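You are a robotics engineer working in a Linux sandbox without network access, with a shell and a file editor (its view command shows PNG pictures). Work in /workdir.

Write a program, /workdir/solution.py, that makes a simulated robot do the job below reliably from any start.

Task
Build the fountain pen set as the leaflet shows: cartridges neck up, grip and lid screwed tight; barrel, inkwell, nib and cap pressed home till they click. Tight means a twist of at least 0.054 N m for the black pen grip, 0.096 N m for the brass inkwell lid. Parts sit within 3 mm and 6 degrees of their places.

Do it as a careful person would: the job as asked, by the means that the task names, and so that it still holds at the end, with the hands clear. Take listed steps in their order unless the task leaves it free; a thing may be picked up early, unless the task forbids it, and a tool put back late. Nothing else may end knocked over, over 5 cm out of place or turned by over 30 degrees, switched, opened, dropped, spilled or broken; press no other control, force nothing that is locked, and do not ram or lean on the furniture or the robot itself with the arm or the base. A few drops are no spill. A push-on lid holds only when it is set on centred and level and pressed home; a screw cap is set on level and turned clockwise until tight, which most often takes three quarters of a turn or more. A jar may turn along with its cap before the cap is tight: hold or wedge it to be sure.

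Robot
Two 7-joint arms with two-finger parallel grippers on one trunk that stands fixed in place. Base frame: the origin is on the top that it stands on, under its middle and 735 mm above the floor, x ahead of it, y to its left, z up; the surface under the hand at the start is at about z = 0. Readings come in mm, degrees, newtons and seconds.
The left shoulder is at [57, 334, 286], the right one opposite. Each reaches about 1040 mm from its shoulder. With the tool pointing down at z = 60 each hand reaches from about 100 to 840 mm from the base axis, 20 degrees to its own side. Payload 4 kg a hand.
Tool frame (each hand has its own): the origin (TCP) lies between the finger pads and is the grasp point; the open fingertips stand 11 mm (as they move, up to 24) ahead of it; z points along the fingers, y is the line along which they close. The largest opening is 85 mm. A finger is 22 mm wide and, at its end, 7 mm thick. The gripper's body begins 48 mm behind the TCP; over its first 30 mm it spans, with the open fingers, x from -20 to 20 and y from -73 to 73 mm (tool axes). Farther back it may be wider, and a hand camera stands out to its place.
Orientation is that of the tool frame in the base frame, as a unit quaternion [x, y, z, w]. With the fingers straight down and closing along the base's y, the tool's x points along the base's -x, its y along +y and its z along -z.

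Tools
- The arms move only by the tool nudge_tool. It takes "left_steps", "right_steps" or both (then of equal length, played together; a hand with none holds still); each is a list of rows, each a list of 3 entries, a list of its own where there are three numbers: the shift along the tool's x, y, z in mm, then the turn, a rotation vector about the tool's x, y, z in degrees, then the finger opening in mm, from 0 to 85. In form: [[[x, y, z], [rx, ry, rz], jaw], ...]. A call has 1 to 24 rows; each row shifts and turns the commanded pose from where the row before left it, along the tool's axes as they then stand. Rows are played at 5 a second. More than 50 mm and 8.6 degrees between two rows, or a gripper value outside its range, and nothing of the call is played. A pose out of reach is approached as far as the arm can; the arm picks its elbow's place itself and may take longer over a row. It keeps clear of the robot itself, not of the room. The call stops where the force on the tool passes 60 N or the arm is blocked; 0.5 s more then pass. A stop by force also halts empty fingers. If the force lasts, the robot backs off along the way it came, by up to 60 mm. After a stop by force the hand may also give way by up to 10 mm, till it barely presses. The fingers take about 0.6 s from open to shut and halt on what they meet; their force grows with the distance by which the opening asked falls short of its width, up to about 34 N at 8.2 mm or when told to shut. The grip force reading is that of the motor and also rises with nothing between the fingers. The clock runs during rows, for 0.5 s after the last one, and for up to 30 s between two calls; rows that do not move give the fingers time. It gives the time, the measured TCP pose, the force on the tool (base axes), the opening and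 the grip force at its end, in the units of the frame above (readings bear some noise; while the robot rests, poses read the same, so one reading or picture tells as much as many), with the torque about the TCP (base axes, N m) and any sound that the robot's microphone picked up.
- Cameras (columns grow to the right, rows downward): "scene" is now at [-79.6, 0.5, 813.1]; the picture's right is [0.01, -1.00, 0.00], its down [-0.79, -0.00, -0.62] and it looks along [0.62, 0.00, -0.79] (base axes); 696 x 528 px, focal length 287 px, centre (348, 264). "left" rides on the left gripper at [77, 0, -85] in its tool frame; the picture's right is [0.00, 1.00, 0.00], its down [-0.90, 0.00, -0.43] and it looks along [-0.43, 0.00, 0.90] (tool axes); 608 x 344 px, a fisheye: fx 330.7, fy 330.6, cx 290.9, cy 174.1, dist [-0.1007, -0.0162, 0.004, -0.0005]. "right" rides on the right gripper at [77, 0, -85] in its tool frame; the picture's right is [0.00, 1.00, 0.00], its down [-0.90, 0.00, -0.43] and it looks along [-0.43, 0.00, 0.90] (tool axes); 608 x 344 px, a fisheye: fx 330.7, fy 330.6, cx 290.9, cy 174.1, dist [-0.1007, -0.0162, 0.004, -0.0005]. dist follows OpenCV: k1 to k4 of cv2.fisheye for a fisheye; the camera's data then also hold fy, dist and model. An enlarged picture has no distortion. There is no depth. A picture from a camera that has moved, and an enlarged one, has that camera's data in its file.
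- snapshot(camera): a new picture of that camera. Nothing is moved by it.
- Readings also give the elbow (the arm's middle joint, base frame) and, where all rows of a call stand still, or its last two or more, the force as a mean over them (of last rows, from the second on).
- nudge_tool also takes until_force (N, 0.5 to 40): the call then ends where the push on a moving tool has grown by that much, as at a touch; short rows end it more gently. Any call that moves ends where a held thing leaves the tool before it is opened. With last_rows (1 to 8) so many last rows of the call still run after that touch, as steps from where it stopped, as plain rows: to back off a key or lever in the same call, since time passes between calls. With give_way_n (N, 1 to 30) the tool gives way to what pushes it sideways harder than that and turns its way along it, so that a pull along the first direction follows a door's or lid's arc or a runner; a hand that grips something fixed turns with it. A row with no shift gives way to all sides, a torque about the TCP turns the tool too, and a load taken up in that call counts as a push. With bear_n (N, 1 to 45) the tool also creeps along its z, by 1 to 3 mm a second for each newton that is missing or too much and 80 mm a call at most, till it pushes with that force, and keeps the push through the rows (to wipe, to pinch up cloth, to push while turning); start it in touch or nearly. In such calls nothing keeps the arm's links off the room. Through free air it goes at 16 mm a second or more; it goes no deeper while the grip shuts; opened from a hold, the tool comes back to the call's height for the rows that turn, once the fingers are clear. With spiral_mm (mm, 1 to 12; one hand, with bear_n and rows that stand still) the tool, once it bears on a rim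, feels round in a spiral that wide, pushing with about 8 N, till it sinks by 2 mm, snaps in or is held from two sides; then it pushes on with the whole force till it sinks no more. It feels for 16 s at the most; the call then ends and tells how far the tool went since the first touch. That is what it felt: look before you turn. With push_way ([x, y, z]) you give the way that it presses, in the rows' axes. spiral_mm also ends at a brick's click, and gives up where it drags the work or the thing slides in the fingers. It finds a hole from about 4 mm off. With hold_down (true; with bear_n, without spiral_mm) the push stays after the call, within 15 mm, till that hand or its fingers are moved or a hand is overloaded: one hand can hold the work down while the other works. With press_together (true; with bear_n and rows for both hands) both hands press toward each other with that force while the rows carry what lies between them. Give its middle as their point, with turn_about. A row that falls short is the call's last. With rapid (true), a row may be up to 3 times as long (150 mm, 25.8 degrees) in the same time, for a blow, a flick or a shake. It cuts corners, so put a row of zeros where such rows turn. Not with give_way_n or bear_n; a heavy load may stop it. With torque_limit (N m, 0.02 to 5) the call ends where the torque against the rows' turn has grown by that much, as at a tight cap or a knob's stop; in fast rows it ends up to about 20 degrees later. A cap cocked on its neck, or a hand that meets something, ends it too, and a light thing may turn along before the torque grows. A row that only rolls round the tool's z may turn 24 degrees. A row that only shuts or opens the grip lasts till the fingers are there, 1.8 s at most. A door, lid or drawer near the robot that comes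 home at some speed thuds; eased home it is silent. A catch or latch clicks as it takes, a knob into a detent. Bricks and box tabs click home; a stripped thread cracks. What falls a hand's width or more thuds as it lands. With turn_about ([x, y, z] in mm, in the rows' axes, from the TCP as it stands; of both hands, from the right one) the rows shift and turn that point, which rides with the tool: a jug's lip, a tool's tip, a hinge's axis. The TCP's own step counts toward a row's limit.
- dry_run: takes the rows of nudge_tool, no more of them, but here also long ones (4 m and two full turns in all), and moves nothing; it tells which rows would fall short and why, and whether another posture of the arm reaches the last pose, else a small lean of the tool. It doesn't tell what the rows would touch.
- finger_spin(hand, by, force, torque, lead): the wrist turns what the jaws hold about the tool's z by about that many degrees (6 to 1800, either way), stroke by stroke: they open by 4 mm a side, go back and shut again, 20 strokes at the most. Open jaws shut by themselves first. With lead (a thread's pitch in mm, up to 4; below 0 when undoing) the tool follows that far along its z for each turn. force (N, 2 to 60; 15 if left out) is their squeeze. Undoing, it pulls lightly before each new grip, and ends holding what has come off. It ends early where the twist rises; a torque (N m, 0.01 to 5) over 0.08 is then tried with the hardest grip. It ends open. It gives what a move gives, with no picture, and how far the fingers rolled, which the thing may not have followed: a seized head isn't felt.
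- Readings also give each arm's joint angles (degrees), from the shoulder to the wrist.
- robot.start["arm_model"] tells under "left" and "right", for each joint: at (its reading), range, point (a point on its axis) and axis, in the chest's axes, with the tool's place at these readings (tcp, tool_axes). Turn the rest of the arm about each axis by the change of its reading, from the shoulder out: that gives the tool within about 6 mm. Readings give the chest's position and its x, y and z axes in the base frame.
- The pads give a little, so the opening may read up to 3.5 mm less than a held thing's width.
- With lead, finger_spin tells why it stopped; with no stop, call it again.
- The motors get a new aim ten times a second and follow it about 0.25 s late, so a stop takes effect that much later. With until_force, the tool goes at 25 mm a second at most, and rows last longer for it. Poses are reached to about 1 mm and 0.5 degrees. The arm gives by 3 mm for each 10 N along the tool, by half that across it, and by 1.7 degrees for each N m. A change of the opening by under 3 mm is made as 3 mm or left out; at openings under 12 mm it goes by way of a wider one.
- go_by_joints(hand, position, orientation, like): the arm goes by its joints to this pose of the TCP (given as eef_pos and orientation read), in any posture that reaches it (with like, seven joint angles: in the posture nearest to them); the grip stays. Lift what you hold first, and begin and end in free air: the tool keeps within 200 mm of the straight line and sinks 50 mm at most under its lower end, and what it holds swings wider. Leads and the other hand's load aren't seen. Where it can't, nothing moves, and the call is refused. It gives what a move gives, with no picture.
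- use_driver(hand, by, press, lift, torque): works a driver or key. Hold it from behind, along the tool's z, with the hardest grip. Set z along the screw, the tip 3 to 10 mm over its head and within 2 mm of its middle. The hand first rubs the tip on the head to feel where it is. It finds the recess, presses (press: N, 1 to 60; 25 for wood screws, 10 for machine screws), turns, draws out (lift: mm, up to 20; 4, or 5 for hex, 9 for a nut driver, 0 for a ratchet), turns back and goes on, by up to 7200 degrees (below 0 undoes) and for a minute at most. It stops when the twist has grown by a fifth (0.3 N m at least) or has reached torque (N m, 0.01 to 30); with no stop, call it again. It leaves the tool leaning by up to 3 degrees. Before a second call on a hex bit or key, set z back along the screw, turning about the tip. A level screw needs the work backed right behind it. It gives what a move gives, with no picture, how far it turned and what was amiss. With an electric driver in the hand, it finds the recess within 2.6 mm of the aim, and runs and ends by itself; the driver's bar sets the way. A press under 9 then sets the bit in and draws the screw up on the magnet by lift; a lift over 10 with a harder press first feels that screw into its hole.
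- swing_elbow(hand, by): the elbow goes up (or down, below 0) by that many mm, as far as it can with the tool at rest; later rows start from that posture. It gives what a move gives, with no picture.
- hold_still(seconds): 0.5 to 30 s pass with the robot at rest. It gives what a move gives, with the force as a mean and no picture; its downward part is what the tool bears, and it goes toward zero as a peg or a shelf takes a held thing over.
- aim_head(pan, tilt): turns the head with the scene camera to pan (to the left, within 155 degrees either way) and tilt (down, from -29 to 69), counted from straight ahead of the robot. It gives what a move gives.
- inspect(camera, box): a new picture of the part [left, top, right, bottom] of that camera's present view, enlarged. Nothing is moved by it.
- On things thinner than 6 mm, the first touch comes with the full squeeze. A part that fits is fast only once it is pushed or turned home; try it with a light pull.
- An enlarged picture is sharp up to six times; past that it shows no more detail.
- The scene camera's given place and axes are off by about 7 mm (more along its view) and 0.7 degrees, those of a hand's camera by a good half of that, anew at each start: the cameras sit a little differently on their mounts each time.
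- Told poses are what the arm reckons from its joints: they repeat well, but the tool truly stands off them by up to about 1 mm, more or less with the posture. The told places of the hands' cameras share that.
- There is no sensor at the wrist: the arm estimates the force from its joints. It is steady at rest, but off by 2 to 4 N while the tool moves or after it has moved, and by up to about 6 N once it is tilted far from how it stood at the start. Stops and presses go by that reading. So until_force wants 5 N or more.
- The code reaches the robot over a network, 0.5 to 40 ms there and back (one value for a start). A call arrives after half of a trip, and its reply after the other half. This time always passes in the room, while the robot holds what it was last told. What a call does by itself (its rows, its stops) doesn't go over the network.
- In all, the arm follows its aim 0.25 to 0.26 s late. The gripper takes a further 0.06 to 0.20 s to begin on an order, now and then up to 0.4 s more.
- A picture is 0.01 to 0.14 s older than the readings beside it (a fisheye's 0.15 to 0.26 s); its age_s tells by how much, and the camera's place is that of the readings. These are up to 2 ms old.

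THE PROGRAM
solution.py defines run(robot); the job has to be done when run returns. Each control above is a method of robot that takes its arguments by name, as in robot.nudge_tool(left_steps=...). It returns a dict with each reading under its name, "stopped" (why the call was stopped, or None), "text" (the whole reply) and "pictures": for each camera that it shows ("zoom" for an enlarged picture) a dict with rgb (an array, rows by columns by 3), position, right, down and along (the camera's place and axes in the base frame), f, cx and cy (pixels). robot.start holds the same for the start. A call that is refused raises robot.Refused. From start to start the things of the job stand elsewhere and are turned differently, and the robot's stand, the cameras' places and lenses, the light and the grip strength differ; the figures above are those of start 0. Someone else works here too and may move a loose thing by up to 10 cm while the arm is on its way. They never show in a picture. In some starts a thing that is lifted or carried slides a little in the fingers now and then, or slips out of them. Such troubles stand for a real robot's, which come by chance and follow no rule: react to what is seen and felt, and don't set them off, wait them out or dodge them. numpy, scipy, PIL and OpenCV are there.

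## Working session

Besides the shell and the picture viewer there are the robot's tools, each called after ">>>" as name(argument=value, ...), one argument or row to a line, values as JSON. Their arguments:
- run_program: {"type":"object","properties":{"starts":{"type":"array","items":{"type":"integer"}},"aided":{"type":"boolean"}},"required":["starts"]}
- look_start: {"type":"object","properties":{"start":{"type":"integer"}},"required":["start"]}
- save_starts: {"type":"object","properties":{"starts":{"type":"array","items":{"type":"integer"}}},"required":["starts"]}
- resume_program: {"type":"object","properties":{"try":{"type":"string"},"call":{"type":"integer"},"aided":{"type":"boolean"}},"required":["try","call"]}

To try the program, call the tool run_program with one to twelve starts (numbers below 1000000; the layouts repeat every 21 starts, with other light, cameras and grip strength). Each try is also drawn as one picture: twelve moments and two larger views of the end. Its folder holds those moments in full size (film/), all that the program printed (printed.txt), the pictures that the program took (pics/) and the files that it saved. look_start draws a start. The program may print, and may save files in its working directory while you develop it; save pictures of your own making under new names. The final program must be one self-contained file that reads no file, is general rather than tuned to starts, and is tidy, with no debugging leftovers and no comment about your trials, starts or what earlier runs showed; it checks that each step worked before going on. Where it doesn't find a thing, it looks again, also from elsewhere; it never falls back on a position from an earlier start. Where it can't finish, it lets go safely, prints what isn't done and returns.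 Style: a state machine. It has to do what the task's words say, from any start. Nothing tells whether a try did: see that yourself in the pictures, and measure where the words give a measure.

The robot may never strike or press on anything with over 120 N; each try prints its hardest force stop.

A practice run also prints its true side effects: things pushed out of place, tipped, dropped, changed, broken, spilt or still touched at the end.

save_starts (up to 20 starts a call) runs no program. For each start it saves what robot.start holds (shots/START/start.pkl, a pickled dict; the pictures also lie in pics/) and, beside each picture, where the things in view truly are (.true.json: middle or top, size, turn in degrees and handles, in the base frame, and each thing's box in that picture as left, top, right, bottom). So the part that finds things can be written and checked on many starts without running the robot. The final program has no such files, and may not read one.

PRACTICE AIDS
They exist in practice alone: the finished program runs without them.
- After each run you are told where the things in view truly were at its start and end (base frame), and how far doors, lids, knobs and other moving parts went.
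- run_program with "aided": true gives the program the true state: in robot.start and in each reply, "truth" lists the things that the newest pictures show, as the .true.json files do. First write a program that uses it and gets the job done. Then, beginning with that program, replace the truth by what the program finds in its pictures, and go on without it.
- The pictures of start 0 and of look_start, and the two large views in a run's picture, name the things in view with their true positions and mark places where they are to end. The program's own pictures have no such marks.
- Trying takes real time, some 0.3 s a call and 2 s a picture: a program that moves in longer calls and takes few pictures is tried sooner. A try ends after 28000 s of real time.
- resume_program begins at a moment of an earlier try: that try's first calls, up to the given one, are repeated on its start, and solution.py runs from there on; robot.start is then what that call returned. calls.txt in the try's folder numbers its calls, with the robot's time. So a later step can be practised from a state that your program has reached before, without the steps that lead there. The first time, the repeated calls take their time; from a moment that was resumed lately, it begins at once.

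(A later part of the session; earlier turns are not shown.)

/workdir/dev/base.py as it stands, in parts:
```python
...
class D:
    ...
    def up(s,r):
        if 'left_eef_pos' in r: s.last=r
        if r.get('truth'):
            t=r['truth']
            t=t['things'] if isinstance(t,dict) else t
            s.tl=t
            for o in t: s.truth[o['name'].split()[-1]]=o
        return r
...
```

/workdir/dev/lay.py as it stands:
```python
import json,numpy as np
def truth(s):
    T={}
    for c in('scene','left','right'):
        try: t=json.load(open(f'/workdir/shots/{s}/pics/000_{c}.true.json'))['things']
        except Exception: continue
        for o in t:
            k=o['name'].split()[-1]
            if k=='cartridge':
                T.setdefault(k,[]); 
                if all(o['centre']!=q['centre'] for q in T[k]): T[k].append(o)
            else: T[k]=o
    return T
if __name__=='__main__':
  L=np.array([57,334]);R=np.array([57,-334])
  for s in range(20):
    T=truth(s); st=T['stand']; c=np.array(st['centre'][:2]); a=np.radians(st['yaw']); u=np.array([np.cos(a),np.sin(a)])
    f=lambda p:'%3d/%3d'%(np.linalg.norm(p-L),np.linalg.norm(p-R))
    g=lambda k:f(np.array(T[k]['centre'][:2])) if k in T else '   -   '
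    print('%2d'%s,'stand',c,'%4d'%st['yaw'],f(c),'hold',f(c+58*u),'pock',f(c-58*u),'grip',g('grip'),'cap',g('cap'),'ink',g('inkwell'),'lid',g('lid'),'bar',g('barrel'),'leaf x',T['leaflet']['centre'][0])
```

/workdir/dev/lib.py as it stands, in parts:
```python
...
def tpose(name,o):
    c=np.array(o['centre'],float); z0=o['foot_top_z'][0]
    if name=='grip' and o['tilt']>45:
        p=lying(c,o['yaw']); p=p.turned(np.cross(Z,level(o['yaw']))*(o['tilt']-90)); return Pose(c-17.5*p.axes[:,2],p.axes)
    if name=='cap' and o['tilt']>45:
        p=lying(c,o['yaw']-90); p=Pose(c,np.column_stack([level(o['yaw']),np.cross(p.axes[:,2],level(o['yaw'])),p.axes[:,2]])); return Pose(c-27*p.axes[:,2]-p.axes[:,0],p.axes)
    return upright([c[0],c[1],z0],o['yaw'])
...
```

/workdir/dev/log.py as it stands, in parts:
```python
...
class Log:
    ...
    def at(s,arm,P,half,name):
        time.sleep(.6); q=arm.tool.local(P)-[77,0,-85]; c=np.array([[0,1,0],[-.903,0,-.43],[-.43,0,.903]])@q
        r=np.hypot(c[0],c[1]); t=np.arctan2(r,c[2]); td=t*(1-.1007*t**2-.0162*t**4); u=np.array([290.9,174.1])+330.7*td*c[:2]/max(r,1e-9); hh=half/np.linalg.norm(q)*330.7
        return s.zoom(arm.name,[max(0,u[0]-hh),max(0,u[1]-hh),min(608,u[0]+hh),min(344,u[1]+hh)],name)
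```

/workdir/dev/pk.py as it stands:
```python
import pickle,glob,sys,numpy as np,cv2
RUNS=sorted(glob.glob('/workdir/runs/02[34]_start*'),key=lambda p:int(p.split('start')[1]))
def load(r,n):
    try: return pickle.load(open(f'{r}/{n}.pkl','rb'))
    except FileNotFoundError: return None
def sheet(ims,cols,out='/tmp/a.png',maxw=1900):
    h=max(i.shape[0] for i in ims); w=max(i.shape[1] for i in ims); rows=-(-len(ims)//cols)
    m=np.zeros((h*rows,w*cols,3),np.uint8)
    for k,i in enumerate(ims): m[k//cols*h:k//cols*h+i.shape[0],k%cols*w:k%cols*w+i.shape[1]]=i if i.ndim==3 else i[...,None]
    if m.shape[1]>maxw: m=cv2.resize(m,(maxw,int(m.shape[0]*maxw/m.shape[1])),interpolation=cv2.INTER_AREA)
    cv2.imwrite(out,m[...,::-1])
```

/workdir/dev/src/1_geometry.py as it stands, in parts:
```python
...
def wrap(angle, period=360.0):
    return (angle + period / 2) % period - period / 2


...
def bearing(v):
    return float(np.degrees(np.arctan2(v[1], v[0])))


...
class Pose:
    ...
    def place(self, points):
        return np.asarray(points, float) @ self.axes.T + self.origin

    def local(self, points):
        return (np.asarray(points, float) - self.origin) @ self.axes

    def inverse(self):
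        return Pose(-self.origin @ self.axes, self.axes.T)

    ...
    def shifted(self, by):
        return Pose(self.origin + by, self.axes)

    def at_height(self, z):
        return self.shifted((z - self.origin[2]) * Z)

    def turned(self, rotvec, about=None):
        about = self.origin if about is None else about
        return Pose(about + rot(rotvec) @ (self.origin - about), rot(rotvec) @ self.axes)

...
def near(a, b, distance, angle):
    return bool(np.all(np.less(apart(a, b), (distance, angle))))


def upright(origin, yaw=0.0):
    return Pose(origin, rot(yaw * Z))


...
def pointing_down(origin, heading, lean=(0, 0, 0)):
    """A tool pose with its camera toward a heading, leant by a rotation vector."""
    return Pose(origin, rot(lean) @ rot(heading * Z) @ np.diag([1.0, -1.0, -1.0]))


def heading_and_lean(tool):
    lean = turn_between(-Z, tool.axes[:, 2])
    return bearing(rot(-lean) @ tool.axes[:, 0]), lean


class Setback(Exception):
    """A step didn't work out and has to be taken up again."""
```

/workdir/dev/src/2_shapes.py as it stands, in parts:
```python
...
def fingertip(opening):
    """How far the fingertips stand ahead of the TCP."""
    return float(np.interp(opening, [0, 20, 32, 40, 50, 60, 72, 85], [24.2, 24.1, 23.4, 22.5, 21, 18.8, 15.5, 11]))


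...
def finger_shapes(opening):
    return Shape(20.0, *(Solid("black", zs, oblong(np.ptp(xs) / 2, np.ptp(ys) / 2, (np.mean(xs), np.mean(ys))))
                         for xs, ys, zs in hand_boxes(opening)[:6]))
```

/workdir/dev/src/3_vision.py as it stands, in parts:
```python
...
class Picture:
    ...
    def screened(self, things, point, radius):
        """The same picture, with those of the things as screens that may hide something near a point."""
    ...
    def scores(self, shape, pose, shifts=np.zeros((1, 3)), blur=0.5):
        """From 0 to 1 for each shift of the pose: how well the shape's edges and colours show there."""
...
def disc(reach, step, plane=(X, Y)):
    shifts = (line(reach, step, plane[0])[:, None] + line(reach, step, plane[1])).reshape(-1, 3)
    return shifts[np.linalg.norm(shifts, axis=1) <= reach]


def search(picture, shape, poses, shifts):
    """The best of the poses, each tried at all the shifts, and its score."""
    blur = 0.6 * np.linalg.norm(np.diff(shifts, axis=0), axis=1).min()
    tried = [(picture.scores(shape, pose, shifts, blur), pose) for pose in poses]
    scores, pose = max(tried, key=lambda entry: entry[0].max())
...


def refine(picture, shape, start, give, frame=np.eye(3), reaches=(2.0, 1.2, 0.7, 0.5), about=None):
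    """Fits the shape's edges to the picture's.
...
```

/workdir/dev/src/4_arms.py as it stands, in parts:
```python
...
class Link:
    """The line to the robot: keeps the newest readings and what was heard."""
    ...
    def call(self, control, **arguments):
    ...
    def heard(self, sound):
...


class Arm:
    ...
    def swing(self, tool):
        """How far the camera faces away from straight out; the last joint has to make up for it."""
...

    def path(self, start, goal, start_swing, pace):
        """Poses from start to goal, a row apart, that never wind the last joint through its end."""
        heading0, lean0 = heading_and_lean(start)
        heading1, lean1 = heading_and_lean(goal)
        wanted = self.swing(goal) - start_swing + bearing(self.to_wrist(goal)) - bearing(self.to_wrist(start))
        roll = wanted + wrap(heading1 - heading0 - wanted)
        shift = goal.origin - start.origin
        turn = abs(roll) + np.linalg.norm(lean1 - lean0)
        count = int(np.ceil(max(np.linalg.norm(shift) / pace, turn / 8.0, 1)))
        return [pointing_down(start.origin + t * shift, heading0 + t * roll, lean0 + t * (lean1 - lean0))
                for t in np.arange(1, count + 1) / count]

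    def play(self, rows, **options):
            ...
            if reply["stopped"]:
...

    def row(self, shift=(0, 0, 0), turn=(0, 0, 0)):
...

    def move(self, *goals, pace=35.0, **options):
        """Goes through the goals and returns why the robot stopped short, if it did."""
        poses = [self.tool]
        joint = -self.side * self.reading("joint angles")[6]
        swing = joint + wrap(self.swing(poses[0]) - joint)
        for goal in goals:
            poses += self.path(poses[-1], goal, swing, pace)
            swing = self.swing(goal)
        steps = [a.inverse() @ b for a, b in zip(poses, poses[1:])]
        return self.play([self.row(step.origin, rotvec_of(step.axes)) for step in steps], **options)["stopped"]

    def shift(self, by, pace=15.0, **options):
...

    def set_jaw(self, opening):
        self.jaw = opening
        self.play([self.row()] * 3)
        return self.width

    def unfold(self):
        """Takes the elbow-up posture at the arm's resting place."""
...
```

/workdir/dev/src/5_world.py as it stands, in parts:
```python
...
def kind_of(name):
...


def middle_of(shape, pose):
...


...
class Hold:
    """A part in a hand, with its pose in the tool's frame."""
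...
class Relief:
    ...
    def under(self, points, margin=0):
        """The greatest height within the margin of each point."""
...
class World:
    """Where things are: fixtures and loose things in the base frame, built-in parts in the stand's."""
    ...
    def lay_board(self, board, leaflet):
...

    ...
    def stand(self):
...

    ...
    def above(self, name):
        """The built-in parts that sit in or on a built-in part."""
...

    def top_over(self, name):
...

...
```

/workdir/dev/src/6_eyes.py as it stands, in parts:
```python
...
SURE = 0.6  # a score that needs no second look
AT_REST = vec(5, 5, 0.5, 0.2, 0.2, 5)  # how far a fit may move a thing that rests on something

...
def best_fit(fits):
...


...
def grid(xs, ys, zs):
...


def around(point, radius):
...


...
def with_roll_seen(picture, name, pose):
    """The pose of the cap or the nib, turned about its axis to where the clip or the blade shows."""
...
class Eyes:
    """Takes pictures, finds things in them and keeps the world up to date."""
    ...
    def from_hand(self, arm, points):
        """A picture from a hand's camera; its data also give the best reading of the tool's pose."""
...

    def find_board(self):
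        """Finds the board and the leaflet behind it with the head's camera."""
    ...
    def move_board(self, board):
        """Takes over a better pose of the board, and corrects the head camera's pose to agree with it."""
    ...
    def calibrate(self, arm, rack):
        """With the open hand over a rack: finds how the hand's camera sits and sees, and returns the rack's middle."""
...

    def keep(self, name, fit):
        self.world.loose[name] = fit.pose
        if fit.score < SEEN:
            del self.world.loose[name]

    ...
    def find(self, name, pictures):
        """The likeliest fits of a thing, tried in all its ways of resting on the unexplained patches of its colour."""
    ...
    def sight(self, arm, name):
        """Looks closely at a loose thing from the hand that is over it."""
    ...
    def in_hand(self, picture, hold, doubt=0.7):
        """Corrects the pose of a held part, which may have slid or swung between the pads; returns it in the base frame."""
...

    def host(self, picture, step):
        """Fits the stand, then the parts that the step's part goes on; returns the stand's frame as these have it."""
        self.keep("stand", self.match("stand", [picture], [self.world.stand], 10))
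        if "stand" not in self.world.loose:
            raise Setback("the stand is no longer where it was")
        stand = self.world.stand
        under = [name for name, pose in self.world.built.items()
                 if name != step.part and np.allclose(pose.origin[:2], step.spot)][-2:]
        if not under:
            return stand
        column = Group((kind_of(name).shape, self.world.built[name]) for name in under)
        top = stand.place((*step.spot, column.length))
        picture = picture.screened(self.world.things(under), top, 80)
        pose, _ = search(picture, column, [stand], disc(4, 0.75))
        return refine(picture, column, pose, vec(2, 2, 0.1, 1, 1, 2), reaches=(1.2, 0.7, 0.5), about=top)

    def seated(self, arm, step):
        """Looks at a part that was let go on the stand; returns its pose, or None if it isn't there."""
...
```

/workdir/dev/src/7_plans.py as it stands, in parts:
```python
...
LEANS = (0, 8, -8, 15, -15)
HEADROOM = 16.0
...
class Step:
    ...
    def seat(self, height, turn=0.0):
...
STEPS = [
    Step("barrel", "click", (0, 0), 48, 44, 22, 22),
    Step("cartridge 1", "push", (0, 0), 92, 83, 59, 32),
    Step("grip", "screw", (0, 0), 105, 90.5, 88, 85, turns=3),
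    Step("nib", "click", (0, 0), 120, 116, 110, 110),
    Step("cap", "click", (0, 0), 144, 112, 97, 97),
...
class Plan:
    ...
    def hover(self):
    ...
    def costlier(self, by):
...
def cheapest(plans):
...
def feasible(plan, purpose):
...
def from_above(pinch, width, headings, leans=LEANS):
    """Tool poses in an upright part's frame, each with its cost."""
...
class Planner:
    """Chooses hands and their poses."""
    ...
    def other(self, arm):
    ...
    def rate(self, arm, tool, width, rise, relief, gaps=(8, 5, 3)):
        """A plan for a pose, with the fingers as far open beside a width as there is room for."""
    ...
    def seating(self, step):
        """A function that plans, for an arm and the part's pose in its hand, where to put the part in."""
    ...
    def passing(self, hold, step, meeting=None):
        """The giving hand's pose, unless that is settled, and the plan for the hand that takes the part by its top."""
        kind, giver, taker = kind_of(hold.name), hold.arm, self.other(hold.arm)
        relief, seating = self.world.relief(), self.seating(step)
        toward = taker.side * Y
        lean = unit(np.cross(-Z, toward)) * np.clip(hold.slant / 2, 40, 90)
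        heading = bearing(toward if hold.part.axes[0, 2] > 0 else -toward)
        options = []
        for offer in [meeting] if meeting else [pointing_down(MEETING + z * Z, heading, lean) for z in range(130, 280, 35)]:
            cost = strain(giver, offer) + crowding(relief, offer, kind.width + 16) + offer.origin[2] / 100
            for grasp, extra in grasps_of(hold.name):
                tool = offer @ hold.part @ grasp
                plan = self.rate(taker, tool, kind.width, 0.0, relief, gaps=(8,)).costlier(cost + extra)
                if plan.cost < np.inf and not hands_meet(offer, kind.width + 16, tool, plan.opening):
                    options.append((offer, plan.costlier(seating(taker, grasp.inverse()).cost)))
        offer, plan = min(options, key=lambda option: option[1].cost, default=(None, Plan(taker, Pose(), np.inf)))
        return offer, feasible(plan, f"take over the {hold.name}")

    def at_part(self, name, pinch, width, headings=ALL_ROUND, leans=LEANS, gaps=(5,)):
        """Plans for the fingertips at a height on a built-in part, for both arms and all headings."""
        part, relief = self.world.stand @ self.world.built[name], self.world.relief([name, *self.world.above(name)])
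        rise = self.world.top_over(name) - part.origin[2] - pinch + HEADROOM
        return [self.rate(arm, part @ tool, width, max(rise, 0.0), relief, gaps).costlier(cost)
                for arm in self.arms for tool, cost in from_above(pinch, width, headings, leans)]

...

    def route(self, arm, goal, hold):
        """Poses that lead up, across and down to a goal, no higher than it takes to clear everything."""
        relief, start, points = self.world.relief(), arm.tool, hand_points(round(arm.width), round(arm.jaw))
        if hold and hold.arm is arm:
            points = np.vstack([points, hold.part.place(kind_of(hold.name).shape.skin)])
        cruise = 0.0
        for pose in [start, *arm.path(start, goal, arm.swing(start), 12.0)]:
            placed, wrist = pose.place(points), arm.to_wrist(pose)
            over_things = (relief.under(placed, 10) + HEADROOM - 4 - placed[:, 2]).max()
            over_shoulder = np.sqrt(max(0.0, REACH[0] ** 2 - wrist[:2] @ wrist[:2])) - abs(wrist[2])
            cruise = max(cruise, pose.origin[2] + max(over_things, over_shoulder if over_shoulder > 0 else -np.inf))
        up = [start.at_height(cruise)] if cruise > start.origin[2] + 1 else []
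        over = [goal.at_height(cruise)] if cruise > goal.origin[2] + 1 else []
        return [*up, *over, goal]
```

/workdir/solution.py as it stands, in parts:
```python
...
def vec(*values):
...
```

```bash
cd /workdir/dev; python3 - <<'E'
def sub(f,a,b):
    s=open(f).read(); assert s.count(a)==1,(f,a,s.count(a)); open(f,'w').write(s.replace(a,b))
sub('src/6_eyes.py','AT_REST = vec(5, 5, 0.5, 0.2, 0.2, 5)','AT_REST = vec(5, 5, 0, 0, 0, 5)')
sub('src/6_eyes.py','''    def host(self, picture, step):''','''    def offered(self, taker, hold, offer):
        """Corrects the pose of a part that is held out to the taking hand, as that hand's camera sees it."""
        shape, pose = kind_of(hold.name).shape, offer @ hold.part
        middle = middle_of(shape, pose)
        picture = self.from_hand(taker, around(middle, shape.span / 2 + 15))
        picture = picture.screened([(finger_shapes(hold.arm.width), offer)], middle, 100)
        pose, _ = search(picture, shape, [pose], disc(7, 0.75, picture.camera.axes.T[:2]))
        pose = refine(picture, shape, pose, vec(1, 1, 1, 1.5, 1.5, 0), pose.axes)
        if picture.scores(shape, pose)[0] >= SEEN:
            hold.part = offer.inverse() @ (with_roll_seen(picture, hold.name, pose) if hold.name == "cap" else pose)

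    def host(self, picture, step):''')
s=open('src/7_plans.py').read()
a=s.index('    def at_part('); b=s.index('        options = []\n        for ring')
s=s[:a]+'''    def at_part(self, name, pinch, width, headings=ALL_ROUND, leans=LEANS, gap=5):
        """Plans for the fingertips at a height on a built-in part once it is home, for both arms and all headings."""
        step = next(step for step in STEPS if step.part == name)
        part, relief = self.world.stand @ step.seat(step.home), self.world.relief([name, *self.world.above(name)])
        rise = max(0.0, self.world.top_over(name) + HEADROOM - part.origin[2] - pinch)
        return [self.rate(arm, part @ tool, width, rise, relief, (gap,)).costlier(cost)
                for arm in self.arms for tool, cost in from_above(pinch, width, headings, leans)]

    def strokes(self, step):
        """The plan for the middle of the screwing strokes, and how far they turn to each side of it."""
        plans = self.at_part(step.part, kind_of(step.part).pinch, kind_of(step.part).width, leans=(0,))
'''+s[b:]
s=s.replace('''    def route(self''','''    def free_spot(self, hold):
        """Where to set a held part down on the board, well away from everything."""
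        shape, relief, board = kind_of(hold.name).shape, self.world.relief(), self.world.board
        plans = []
        for spot in board.place(grid(range(-320, 321, 40), range(-100, 101, 40), (0,))):
            room = sum(relief.under(spot, margin) <= BOARD_TOP + 1 for margin in (30, 50, 70))
            tool = pointing_down(spot, bearing(spot - hold.arm.shoulder))
            tool = tool.shifted((BOARD_TOP - (tool @ hold.part).place(shape.corners)[:, 2].min()) * Z)
            if room:
                plan = self.rate(hold.arm, tool, hold.arm.width, shape.span + HEADROOM, relief)
                plans.append(plan.costlier(np.linalg.norm(spot - board.origin) / 200 - 2 * room))
        return feasible(cheapest(plans), f"set down the {hold.name}")

    def route(self''')
open('src/7_plans.py','w').write(s)
E
cat > src/8_job.py <<'E'
# --------------------------------------------------------------------- job

MAX_SETBACKS = 7    # for one step
TOUCH = 7.0         # the force that ends a feeling move
BUMP = 12.0         # the force that ends a move close by things
GIVE = 0.3          # how far the arm gives for each newton
GRIP_TWIST, LID_TWIST = 0.07, 0.25


class State(enum.Enum):
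    ORIENT = enum.auto()
    SURVEY = enum.auto()
    SWEEP = enum.auto()
    PICK = enum.auto()
    HAND_OVER = enum.auto()
    INSERT = enum.auto()
    PUSH = enum.auto()
    SCREW = enum.auto()
    SQUARE = enum.auto()
    CHECK = enum.auto()
    RECOVER = enum.auto()
    FINISH = enum.auto()
    DONE = enum.auto()


class Job:
    """The state machine: each state has a method of its name that returns the next state."""

    def __init__(self, robot):
        self.link, self.world = Link(robot), World()
        self.arms = [Arm(self.link, "left"), Arm(self.link, "right")]
        self.eyes, self.planner = Eyes(self.link, self.world), Planner(self.world, self.arms)
        self.steps = list(STEPS)
        self.hold = None
        self.oriented = self.fastened = False
        self.turned = 0.0
        self.setbacks = 0

    def run(self):
        state = State.ORIENT
        while state is not State.DONE:
            try:
                state = getattr(self, state.name.lower())()
            except Setback as setback:
                print(f"{state.name}: {setback}")
                self.setbacks += 1
                state = State.RECOVER if self.setbacks <= MAX_SETBACKS else State.FINISH

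    @property
    def step(self):
        return self.steps[0]

    def onward(self):
        """The state that takes the present step on from where it stands."""
        if self.hold:
            return State.HAND_OVER if self.hold.slant > 45 else State.INSERT
        if self.step.part not in self.world.built:
            return State.PICK
        if not self.fastened:
            return State.SCREW if self.step.fastening == "screw" else State.PUSH
        return State.CHECK

    def missing(self):
        known = [*self.world.loose, *self.world.built, *self.held()]
        return [name for name in ("stand", self.step.part) if name not in known]

    def held(self):
        return [self.hold.name] if self.hold else []

    # States

    def orient(self):
        """Finds the board, and checks the cameras against the fingers and against each other."""
        for arm in self.arms:
            arm.unfold()
        self.eyes.find_board()
        racks, expected, seen = ("pen rack", "cartridge rack"), [], []
        for arm, rack in zip(self.arms, racks):
            expected.append(self.world.fixed[rack][1].origin)
            heading = bearing(expected[-1] - arm.shoulder)
            self.travel(arm, pointing_down(expected[-1], heading).at_height(215), 85.0)
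            seen.append(self.eyes.calibrate(arm, rack))
        turn = wrap(bearing(seen[1] - seen[0]) - bearing(expected[1] - expected[0]))
        board = self.world.board.turned(turn * Z, np.mean(expected, 0))
        self.eyes.move_board(board.shifted(np.mean(seen, 0) - np.mean(expected, 0)))
        self.oriented = True
        return State.SURVEY

    def survey(self):
        """With both hands out of the way, looks over the board from the head."""
        for arm in self.arms:
            self.park(arm)
        self.eyes.survey(self.held())
        return State.SWEEP if self.missing() else self.onward()

    def sweep(self):
        """Looks for what is missing from elsewhere: with the hands' cameras, from beyond the board."""
        for arm in [arm for arm in self.arms if not (self.hold and self.hold.arm is arm)]:
            for along in (300, 0):
                spot = self.world.board.place((-arm.side * along, 0, 0))
                self.travel(arm, pointing_down(spot + 70 * X, 0).at_height(280), 85.0)
                self.eyes.scan(arm, spot, self.missing())
                if not self.missing():
                    return self.onward()
        raise Setback(f"the {self.missing()[0]} is nowhere in sight")

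    def pick(self):
        """Goes over the part, looks at it, grasps it and lifts it."""
        name = self.step.part
        plan = self.planner.pick(self.step)
        for _ in range(3):
            self.travel(plan.arm, plan.hover, plan.opening)
            self.eyes.sight(plan.arm, name)
            plan = self.planner.pick(self.step)
            if near(plan.arm.tool.at_height(0), plan.tool.at_height(0), 5, 8):
                break
        else:
            self.travel(plan.arm, plan.hover, plan.opening)
        arm = plan.arm
        self.descend(plan, plan.tool)
        part = self.world.loose.pop(name)
        self.grasp(arm, name)
        self.hold = Hold(arm, name, plan.tool.inverse() @ part)
        if arm.shift(20 * Z, pace=5, until_force=25):
            self.expect_held()
            self.hold = None
            raise Setback(f"the {name} is stuck")
        self.go(arm, plan.hover, pace=15)
        return self.onward()

    def hand_over(self):
        """Holds out a part that was picked up lying, and takes it by its top with the other hand."""
        hold, kind = self.hold, kind_of(self.hold.name)
        giver = hold.arm
        offer, _ = self.planner.passing(hold, self.step)
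        self.travel(giver, offer)
        self.eyes.in_hand(self.eyes.from_hand(giver, around(giver.tool.place(15 * Z), kind.shape.span)), hold)
        offer = giver.tool
        for look in range(4):
            _, plan = self.planner.passing(hold, self.step, offer)
            taker, back = plan.arm, -plan.tool.axes[:, 2]
            ready = plan.tool.shifted((kind.shape.length - kind.pinch + HEADROOM) * back)
            if near(taker.tool, ready, 5, 6):
                break
            taker.jaw = plan.opening
            self.go(taker, *([] if look else self.planner.route(taker, ready.shifted(70 * back), None)), ready)
            self.eyes.offered(taker, hold, offer)
        if taker.move(ready.shifted(-4 * back), plan.tool, pace=5, until_force=BUMP):
            self.planner.failed.append((taker, plan.tool))
            raise Setback(f"the {taker.name} hand met something on its way to the {hold.name}")
        self.expect_held()
        self.grasp(taker, hold.name)
        giver.set_jaw(giver.width + 16)
        self.hold = Hold(taker, hold.name, plan.tool.inverse() @ offer @ hold.part)
        giver.shift(-60 * offer.axes[:, 2])
        self.park(giver)
        return State.INSERT

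    def insert(self):
        """Carries the part over its place, feels it in, presses it as far as the fingers can, and lets go."""
        step, hold = self.step, self.hold
        arm = hold.arm
        plan = feasible(self.planner.seating(step)(arm, hold.part), f"put in the {step.part}")
        turn = (self.world.stand.inverse() @ plan.tool @ hold.part).yaw
        turn -= wrap(turn, kind_of(step.part).symmetry or 15)
        self.travel(arm, plan.hover)
        for _ in range(3):
            tool_at = self.aim(turn)
            idle = arm.upthrust
            if self.feel_in(tool_at):
                break
            self.go(arm, arm.tool.at_height(plan.hover.origin[2]), pace=10)
        else:
            self.planner.failed.append((arm, plan.tool))
            raise Setback(f"the {step.part} doesn't go in")
        self.fastened, self.turned = False, 0.0
        if step.fastening != "screw":
            self.fastened = self.press(arm, tool_at(step.let_go).origin[2], idle, step.let_go == step.home)
        self.world.built[step.part] = step.seat(step.home if self.fastened else self.foot_height())
        self.hold = None
        self.let_go(plan)
        return self.onward()

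    def push(self):
        """Presses the part home: on its top with the shut fingertips, but the nib by its collar."""
        step, kind = self.step, kind_of(self.step.part)
        by_collar = step.part == "nib"
        plans = (self.planner.at_part(step.part, kind.pinch, kind.width) if by_collar
                 else self.planner.at_part(step.part, kind.shape.length, 0.0, gap=0))
        plan = feasible(cheapest(plans), f"press the {step.part} home")
        arm, home = plan.arm, self.approach(plan)
        proud, idle = max(0.0, self.world.built[step.part].origin[2] - step.home), arm.upthrust
        self.descend(plan, home.shifted((proud + 5 * (not by_collar)) * Z))
        if by_collar:
            self.grasp(arm, step.part)
        self.link.sounds.clear()
        arm.move(home, pace=2, until_force=TOUCH)
        self.fastened = self.press(arm, home.origin[2], idle)
        self.world.built[step.part] = step.seat(step.home + (0 if self.fastened else arm.tool.origin[2] - home.origin[2]))
        self.let_go(plan)
        if not self.fastened:
            raise Setback(f"the {step.part} doesn't go home")
        return State.CHECK

    def screw(self):
        """Runs the part down its thread stroke by stroke, then twists it till it has twice proved tight."""
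        step, width = self.step, kind_of(self.step.part).width
        plan, half = self.planner.strokes(step)
        arm, home = plan.arm, self.approach(plan)
        whole = 360.0 * step.turns

        def start():
            return home.turned(half * Z).shifted(max(0.0, 1 - self.turned / whole) * (step.let_go - step.home) * Z)

        self.descend(plan, start())
        while self.turned < whole - 60:
            angle = min(2 * half, whole - 55 - self.turned)
            self.grasp(arm, step.part, width - 2)
            arm.roll(angle, 15, sink=angle / whole * (step.let_go - step.home))
            self.turned += angle
            arm.set_jaw(plan.opening)
            self.go(arm, start(), roll_pace=20)
        proofs = 0
        for _ in range(16):
            proofs = proofs + 1 if self.twist(arm, min(40.0, 2 * half)) else 0
            arm.set_jaw(plan.opening)
            if proofs == 2:
                break
            self.go(arm, start(), roll_pace=20)
        self.fastened = proofs == 2
        self.world.built[step.part] = step.seat(step.home)
        self.let_go(plan)
        if not self.fastened:
            raise Setback(f"the {step.part} doesn't get tight")
        return State.SQUARE if step.part == "grip" else State.CHECK

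    def square(self):
        """Turns the barrel back to the middle of its play in the socket, which the screwing took up."""
        kind = kind_of("barrel")
        plan = feasible(cheapest(self.planner.at_part("barrel", 57.0, kind.width, kind.headings, (0,))), "square the barrel")
        self.descend(plan, self.approach(plan).turned(-4 * Z))
        self.grasp(plan.arm, "barrel")
        plan.arm.roll(-7, 2)
        self.let_go(plan)
        return State.CHECK

    def check(self):
        """Sees that the part sits where it should, and goes on to the next step."""
        step = self.step
        plans = self.planner.at_part(step.part, kind_of(step.part).shape.length + HEADROOM, 20.0)
        self.approach(feasible(cheapest(plans), f"look at the {step.part}"))
        proud = self.world.built[step.part].origin[2] - step.home
        if proud > (1.8 if step.fastening == "screw" else 6.0):
            self.fastened = False
            raise Setback(f"the {step.part} stands {proud:.1f} mm proud")
        self.world.built[step.part] = step.seat(step.home)
        print(f"The {step.part} is in place.")
        self.steps.pop(0)
        self.setbacks = 0
        self.planner.failed.clear()
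        return State.SURVEY if self.steps else State.FINISH

    def recover(self):
        """Frees the empty hands from whatever they were at."""
        if not self.oriented:
            return State.ORIENT
        for arm in self.arms:
            if not (self.hold and self.hold.arm is arm) and not near(arm.tool, arm.rest, 10, 10):
                arm.set_jaw(min(85.0, max(arm.jaw, arm.width + 8 * (arm.jaw < arm.width - 1))))
                arm.shift(-45 * arm.tool.axes[:, 2], until_force=25)
                self.park(arm)
        return State.SURVEY

    def finish(self):
        """Sets down what is still held, takes the hands clear and tells what isn't done."""
        for action in [self.set_down] * bool(self.hold) + [functools.partial(self.park, arm) for arm in self.arms]:
            try:
                action()
            except Setback as setback:
                print(f"FINISH: {setback}")
        print("Not done: " + ", ".join(step.part for step in self.steps) if self.steps else "The pen set is built.")
        return State.DONE

    # Actions

    def go(self, arm, *goals, **options):
        """Moves through free air, and sees that the hand got there and still has what it held."""
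        for stretch in (goals, goals[-1:]):
            stopped = arm.move(*stretch, **options)
            self.expect_held()
            if stopped:
                break
            if near(arm.tool, goals[-1], 3, 2):
                return
        self.planner.failed.append((arm, goals[-1]))
        raise Setback(f"the {arm.name} hand didn't get to its goal: {stopped or 'it fell short'}")

    def travel(self, arm, goal, opening=None):
        self.park(self.planner.other(arm))
        arm.jaw = arm.jaw if opening is None else opening
        self.go(arm, *self.planner.route(arm, goal, self.hold))

    def park(self, arm):
        if not near(arm.tool, arm.rest, 10, 10):
            self.go(arm, *self.planner.route(arm, arm.rest, self.hold))

    def descend(self, plan, tool):
        """Lines the hand up over a pose and lowers it there, with the fingers as the plan has them."""
        arm = plan.arm
        arm.jaw = plan.opening
        stopped = arm.move(tool.at_height(arm.tool.origin[2] - 4), tool, pace=5, until_force=BUMP)
        if stopped and not near(arm.tool, tool, 2.5, 3):
            self.planner.failed.append((arm, plan.tool))
            raise Setback(f"the {arm.name} hand met something on its way down")

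    def grasp(self, arm, name, jaw=0.0):
        if not -3.6 < arm.set_jaw(jaw) - kind_of(name).width < 4:
            raise Setback(f"the fingers closed to {arm.width:.0f} mm, not on the {name}")

    def expect_held(self):
        if self.hold and self.hold.arm.width < 3:
            name, self.hold = self.hold.name, None
            raise Setback(f"the {name} slipped out of the fingers")

    def let_go(self, plan):
        plan.arm.set_jaw(plan.opening)
        plan.arm.shift((self.world.top_over(self.step.part) + HEADROOM + fingertip(0) - plan.arm.tool.origin[2]) * Z)

    def set_down(self):
        plan = self.planner.free_spot(self.hold)
        self.travel(plan.arm, plan.hover)
        plan.arm.move(plan.tool.shifted(-5 * Z), pace=3, until_force=TOUCH)
        self.hold = None
        plan.arm.set_jaw(plan.opening)
        plan.arm.shift(plan.rise * Z)

    def approach(self, plan):
        """Goes over the step's part on the stand and looks; returns the plan's pose, corrected by what is seen."""
        believed = self.world.stand @ self.step.seat(0)
        self.travel(plan.arm, plan.hover, plan.opening)
        seen = self.eyes.seated(plan.arm, self.step)
        if seen is None:
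            del self.world.built[self.step.part]
            raise Setback(f"the {self.step.part} isn't on the stand")
        return upright(seen.origin, self.world.stand.yaw).at_height(believed.origin[2]) @ believed.inverse() @ plan.tool

    def aim(self, turn):
        """Lines the held part up over its place; returns the tool's pose as a function of the part's height."""
        step, hold = self.step, self.hold
        arm, shape = hold.arm, kind_of(step.part).shape

        def tool_at(height):
            return frame @ step.seat(height, turn) @ hold.part.inverse()

        for _ in range(3):
            mouth = self.world.stand.place((*step.spot, step.entered))
            picture = self.eyes.from_hand(arm, np.vstack([around(mouth, 50), (arm.tool @ hold.part).place(shape.corners)]))
            part = self.eyes.in_hand(picture, hold)
            host = self.eyes.host(picture.screened([(shape, part)], mouth, 100), step)
            frame = self.world.stand.shifted((host.place((*step.spot, step.entered))
                                              - self.world.stand.place((*step.spot, step.entered))) * (1, 1, 0))
            if near(arm.tool, tool_at(step.clear + HEADROOM), 3, 2):
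                break
            self.go(arm, tool_at(step.clear + HEADROOM), pace=10)
        return tool_at

    def foot_height(self):
        return self.world.stand.local((self.hold.arm.tool @ self.hold.part).origin)[2]

    def feel_in(self, tool_at):
        """Lowers the held part till it bears; if that is on a rim, feels round for the hole. Tells whether it is in."""
        step, arm = self.step, self.hold.arm
        self.link.sounds.clear()
        arm.move(tool_at(step.clear + 4), pace=6)
        arm.move(tool_at(step.let_go - 1.5), pace=2, until_force=TOUCH)
        self.expect_held()
        if self.foot_height() > step.entered:
            arm.play([arm.row()] * 3, bear_n=10, spiral_mm=3, push_way=(-Z @ arm.tool.axes).tolist())
            self.expect_held()
        return self.foot_height() <= step.entered

    def press(self, arm, goal, idle, to_home=True):
        """Pushes down harder step by step till the part clicks or bottoms, then eases off. Tells whether it is home."""
        clicks = self.step.fastening == "click"
        limit, lowest = 48.0 if clicks else 22.0, goal - (2.5 if to_home else 0.0)
        for _ in range(25):
            push, height = arm.upthrust - idle, arm.tool.origin[2]
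            if clicks and self.link.heard("snap") or push > limit or height < lowest + 0.5:
                break
            arm.shift(-min(3.0, (limit + 4 - push) * GIVE) * Z, pace=1.5)
        if push > 5:
            arm.shift((push - 2) * GIVE * Z)
        bottomed = to_home and push > limit and height < goal + (0.7 if clicks else 3.0)
        return clicks and self.link.heard("snap") or bottomed

    def twist(self, arm, angle):
        """Turns the step's part on by an angle at most; tells whether the twist rose to more than is asked for."""
        if self.step.part == "grip":
            return "rose" in (self.link.call("finger_spin", hand=arm.name, by=angle, force=25, torque=GRIP_TWIST)["stopped"] or "")
        self.grasp(arm, self.step.part)
        return "torque" in (arm.roll(angle, 3, torque_limit=LID_TWIST) or "")


def run(robot):
    Job(robot).run()
E
python3 - <<'E'
def sub(f,a,b):
    s=open(f).read(); assert s.count(a)==1,(f,a,s.count(a)); open(f,'w').write(s.replace(a,b))
f='/workdir/dev/src/4_arms.py'
sub(f,'def path(self, start, goal, start_swing, pace):','def path(self, start, goal, start_swing, pace, roll_pace=8.0):')
sub(f,'turn / 8.0, 1)','turn / roll_pace, 1)')
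sub(f,'def move(self, *goals, pace=35.0, **options):','def move(self, *goals, pace=35.0, roll_pace=8.0, **options):')
sub(f,'swing, pace)\n            swing','swing, pace, roll_pace)\n            swing')
sub(f,'''    def set_jaw(self''','''    def roll(self, angle, pace, sink=0.0, **options):
        """Turns about the tool's z, clockwise as seen from behind it."""
        count = int(np.ceil(abs(angle) / pace))
        return self.play([self.row(sink / count * Z, angle / count * Z)] * count, **options)["stopped"]

    def set_jaw(self''')
sub('/workdir/dev/src/6_eyes.py','''    def keep(self, name, fit):''','''    def scan(self, arm, spot, names):
        """Searches for things round a spot with a hand's camera."""
        pictures = [self.from_hand(arm, around(spot + offset, 130)) for offset in grid((-90, 90), (-90, 90), (0,))]
        for name in names:
            self.keep(name, best_fit(self.find(name, pictures)))

    def keep(self, name, fit):''')
E
grep -h "stop=\|stopped" ../runs/02[0-2]*/printed.txt ../runs/01[1-9]*/printed.txt | sed 's/.*stop=//; s/[0-9.]\+/#/g' | sort | uniq -c | sort -rn | cut -c1-260 | head -20; cat base.py | grep -n "def show" -A8
```

```text
      4 {'stopped': 'the twist at the wrist rose to the torque asked for', 'time_s': #, 'fingers rolled': #, 'strokes': #}
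      3 {'stopped': None, 'time_s': #, 'fingers rolled': #, 'strokes': #}
      2 stopped: the twist at the wrist rose to the torque asked for
      2 # spin # p [#, #, #] q [#, #, -#, -#] F [-#, #, #] T [-#, -#, -#] w # g # fingers rolled: # | strokes: # | stopped: the twist at the wrist rose to the torque asked for
      2 # spin # dt # p [#, #, #] q [#, #, #, -#] F [#, #, #] T [-#, #, -#] w # g # fingers rolled: # | strokes: # | stopped: the twist at the wrist rose to the torque asked for
      1 # tight # q# # -> # p [#, #, #] q [#, #, -#, #] F [-#, -#, -#] T [-#, #, #] w # g # fingers rolled: # | strokes: # | stopped: it has come off its thread and is still held
      1 # tight # q# # -> # p [#, #, #] q [#, #, -#, #] F [#, -#, -#] T [#, #, -#] w # g # heard: pop | fingers rolled: # | strokes: # | stopped: it has come off its thread and is still held
      1 # tight # q# # -> # p [#, #, #] q [#, #, -#, #] F [#, -#, -#] T [#, #, -#] w # g # fingers rolled: # | strokes: # | stopped: the twist at the wrist rose to the torque asked for
      1 # tight # q# # -> # p [#, #, #] q [#, #, -#, #] F [#, -#, #] T [#, #, -#] w # g # fingers rolled: # | strokes: # | stopped: it has come off its thread and is still held
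      1 # tight # p [#, #, #] q [#, #, -#, -#] F [-#, -#, -#] T [#, #, #] w # g # stopped in row # (right hand): the torque grew by the amount asked; the commanded pose is now the measured one
      1 # tight # p [#, #, #] q [#, #, -#, -#] F [-#, -#, #] T [#, #, -#] w # g # stopped in row # (right hand): the torque grew by the amount asked; the commanded pose is now the measured one
      1 # tight # p [#, #, #] q [#, #, #, #] F [-#, -#, #] T [#, #, #] w # g # stopped in row # (right hand): the torque grew by the amount asked; the commanded pose is now the measured one
      1 # stroke # p [#, #, #] q [#, #, -#, #] F [#, -#, -#] T [#, #, -#] w # g # stopped in row # (right hand): the torque grew by the amount asked; the commanded pose is now the measured one
      1 # spin p [#, #, #] q [#, #, -#, -#] F [-#, #, -#] T [-#, -#, -#] w # g # fingers rolled: # | strokes: # | stopped: the twist at the wrist rose to the torque asked for
      1 # spin p [#, #, #] q [#, #, -#, -#] F [#, #, -#] T [-#, #, -#] w # g # fingers rolled: # | strokes: # | stopped: the twist at the wrist rose to the torque asked for
      1 # spin # q# # -> -# p [#, #, #] q [#, #, #, -#] F [-#, -#, -#] T [#, #, -#] w # g # heard: pop | fingers rolled: # | strokes: # | stopped: it has come off its thread and is still held
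      1 # spin # q# # -> # p [#, #, #] q [#, #, #, -#] F [-#, -#, -#] T [#, #, -#] w # g # fingers rolled: # | strokes: # | stopped: the twist at the wrist rose to the torque asked for
      1 # spin # q# # -> # p [#, #, #] q [#, #, #, -#] F [-#, #, #] T [-#, -#, -#] w # g # fingers rolled: # | strokes: # | stopped: it has come off its thread and is still held
      1 # spin # q# # -> # p [#, #, #] q [#, #, #, -#] F [#, #, -#] T [-#, #, -#] w # g # fingers rolled: # | strokes: # | stopped: the twist at the wrist rose to the torque asked for
      1 # spin # q# # -> # p [#, #, #] q [#, #, #, #] F [-#, -#, -#] T [#, #, -#] w # g # fingers rolled: # | strokes: # | stopped: the twist at the wrist rose to the torque asked for
80:    def show(s,h,tag,r):
81-        s.up(r); s.cmd[h]=None
82-        print(f"{r['time_s']:.1f} {tag} p {r[h+'_eef_pos']} q {r[h+'_orientation']} F {r[h+'_force']} T {r[h+'_torque']} w {r[h+'_gripper_width']} g {r[h+'_grasp_force']}", s.extra(r)); return r
83-    def still(s,h,n=1): return [[[0,0,0],[0,0,0],s.jaw[h]]]*n
84-    def tr(s,*names):
85-        s.up(s.r.snapshot(camera='scene'))
86-        for o in s.tl:
87-            if o['name'].split()[-1] in names and not(o['name']=='ink cartridge' and o['centre'][1]<-100): print('   truth',o['name'],o['centre'],o['yaw'],o['tilt'],o['foot_top_z'],{k:v for k,v in o.items() if k not in('name','centre','yaw','tilt','foot_top_z','size','box')})
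88-
```

```bash
cd /workdir/dev; cat > tplan.py <<'E'
from lib import *
import time
from lay import truth
class FArm(Arm):
    @property
    def tool(s): return s.rest
    width=30
def world_of(s):
    T=truth(s); b=T['board']; w=World(); w.lay_board(upright(b['centre'][:2]+[9],b['yaw']),upright(T['leaflet']['centre'][:2]+[0],T['leaflet']['yaw']))
    for n in('stand','inkwell','lid','cap','grip'): w.loose[n]=tpose(n,T[n])
    return w
def d(p): 
    h,l=heading_and_lean(p.tool); return '%s%.0f/%.0f(%.1f)'%(p.arm.name[0].upper(),p.arm.swing(p.tool),np.linalg.norm(l),p.cost)
def plan_all(w):
    A=[FArm(None,'left'),FArm(None,'right')]; P=Planner(w,A); out=[]
    for st in STEPS:
        try:
            p=P.pick(st); part=w.loose.pop(st.part); h=Hold(p.arm,st.part,p.tool.inverse()@part); o=st.part[:3]+' '+d(p)+('g%.0f'%((p.opening-kind_of(st.part).width)/2))
            if h.slant>45:
                off,q=P.passing(h,st); o+='>z%.0f '%off.origin[2]+d(q); h=Hold(q.arm,st.part,q.tool.inverse()@off@h.part)
            q=feasible(P.seating(st)(h.arm,h.part),'seat'); o+='>'+d(q); w.built[st.part]=st.seat(st.let_go)
            if st.turns: q,half=P.strokes(st); o+=' s%.0f'%half+d(q)
            elif st.part!='nib': feasible(cheapest(P.at_part(st.part,kind_of(st.part).shape.length,0.,gap=0)),'push')
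            if st.part=='grip': feasible(cheapest(P.at_part('barrel',57.,15.,kind_of('barrel').headings,(0,))),'square')
        except Setback as e: o='**%s**'%e; w.loose.pop(st.part,None)
        w.built[st.part]=st.seat(st.home); out.append(o)
    return out
if __name__=='__main__':
  for s in map(int,sys.argv[1:]) if len(sys.argv)>1 else range(20):
    t0=time.time()
    try: w=world_of(s)
    except KeyError as e: print(s,'no',e); continue
    print(s,' | '.join(plan_all(w)),'%.0fs'%(time.time()-t0),flush=True)
E
timeout 550 python3 tplan.py
```

```text
0 **no hand gets into place to take over the barrel** | **no hand gets into place to take over the cartridge 1** | gri R11/0(1.2)g8>z130 L-2/47(3.0)>L35/0(0.5) s75R2/0(6.1) | **no hand gets into place to take over the nib** | cap R58/8(7.3)g8>z130 L-125/49(9.3)>L-10/0(4.7) | ink R5/8(2.3)g8>R14/8(1.1) | lid R-1/8(3.0)g8>R28/8(1.9) s30R15/0(7.7) | **no hand gets into place to take over the cartridge 2** | **no hand gets into place to take over the cartridge 3** 6s
1 **no hand gets into place to take over the barrel** | **no hand gets into place to take over the cartridge 1** | gri L-5/0(1.3)g8>z130 R2/47(3.1)>R-69/0(0.6) s75R6/0(6.2) | **no hand gets into place to take over the nib** | cap R71/0(4.7)g8>z130 L-121/45(9.1)>L22/0(4.7) | ink R84/8(2.7)g8>R29/8(1.1) | lid R-3/8(3.0)g8>R2/8(1.9) s30R32/0(7.8) | **no hand gets into place to take over the cartridge 2** | **no hand gets into place to take over the cartridge 3** 6s
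2 **no hand gets into place to take over the barrel** | **no hand gets into place to take over the cartridge 1** | gri R-14/0(1.5)g8>z130 L-2/47(3.3)>L23/0(0.8) s75R-3/0(6.1) | **no hand gets into place to take over the nib** | cap R-0/8(7.4)g8>z130 L-118/41(9.6)>L-22/0(4.8) | ink R24/8(4.2)g8>R10/8(3.0) | lid R-3/8(4.2)g8>R-46/8(3.0) s30R11/0(7.7) | **no hand gets into place to take over the cartridge 2** | car L73/8(2.1)g8>L-43/8(0.8) 6s
3 **no hand gets into place to take over the barrel** | **no hand gets into place to take over the cartridge 1** | gri R5/0(1.6)g8>z130 L-2/47(3.4)>L25/0(0.9) s75R-2/0(6.1) | **no hand gets into place to take over the nib** | cap L41/0(4.6)g8>z200 R-45/43(7.2)>R16/15(1.9) | ink L-4/8(2.3)g8>L-34/8(1.1) | lid L53/8(3.0)g8>L4/8(1.9) s30R31/0(7.8) | **no hand gets into place to take over the cartridge 2** | car R-32/8(3.1)g8>R69/8(1.9) 6s
4 **no hand gets into place to take over the barrel** | **no hand gets into place to take over the cartridge 1** | gri R133/8(4.4)g8>z130 L1/43(2.7)>L45/0(0.6) s75R-1/0(6.1) | **no hand gets into place to take over the nib** | **no hand gets into place to pick up the cap** | ink L26/8(2.9)g8>L-101/8(1.8) | lid R-19/8(3.0)g8>R-8/8(1.9) s30R-67/0(8.3) | **no hand gets into place to take over the cartridge 2** | **no hand gets into place to take over the cartridge 3** 6sTraceback (most recent call last):
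  File "/workdir/dev/tplan.py", line 33, in <module>
    print(s,' | '.join(plan_all(w)),'%.0fs'%(time.time()-t0),flush=True)
                       ~~~~~~~~^^^
  File "/workdir/dev/tplan.py", line 18, in plan_all
    p=P.pick(st); part=w.loose.pop(st.part); h=Hold(p.arm,st.part,p.tool.inverse()@part); o=st.part[:3]+' '+d(p)+('g%.0f'%((p.opening-kind_of(st.part).width)/2))
  File "/workdir/dev/src/7_plans.py", line 185, in pick
    return feasible(cheapest(plans), f"pick up the {step.part}")
                    ~~~~~~~~^^^^^^^
  File "/workdir/dev/src/7_plans.py", line 57, in cheapest
    return min(plans, key=lambda plan: plan.cost)
ValueError: min() iterable argument is empty
```

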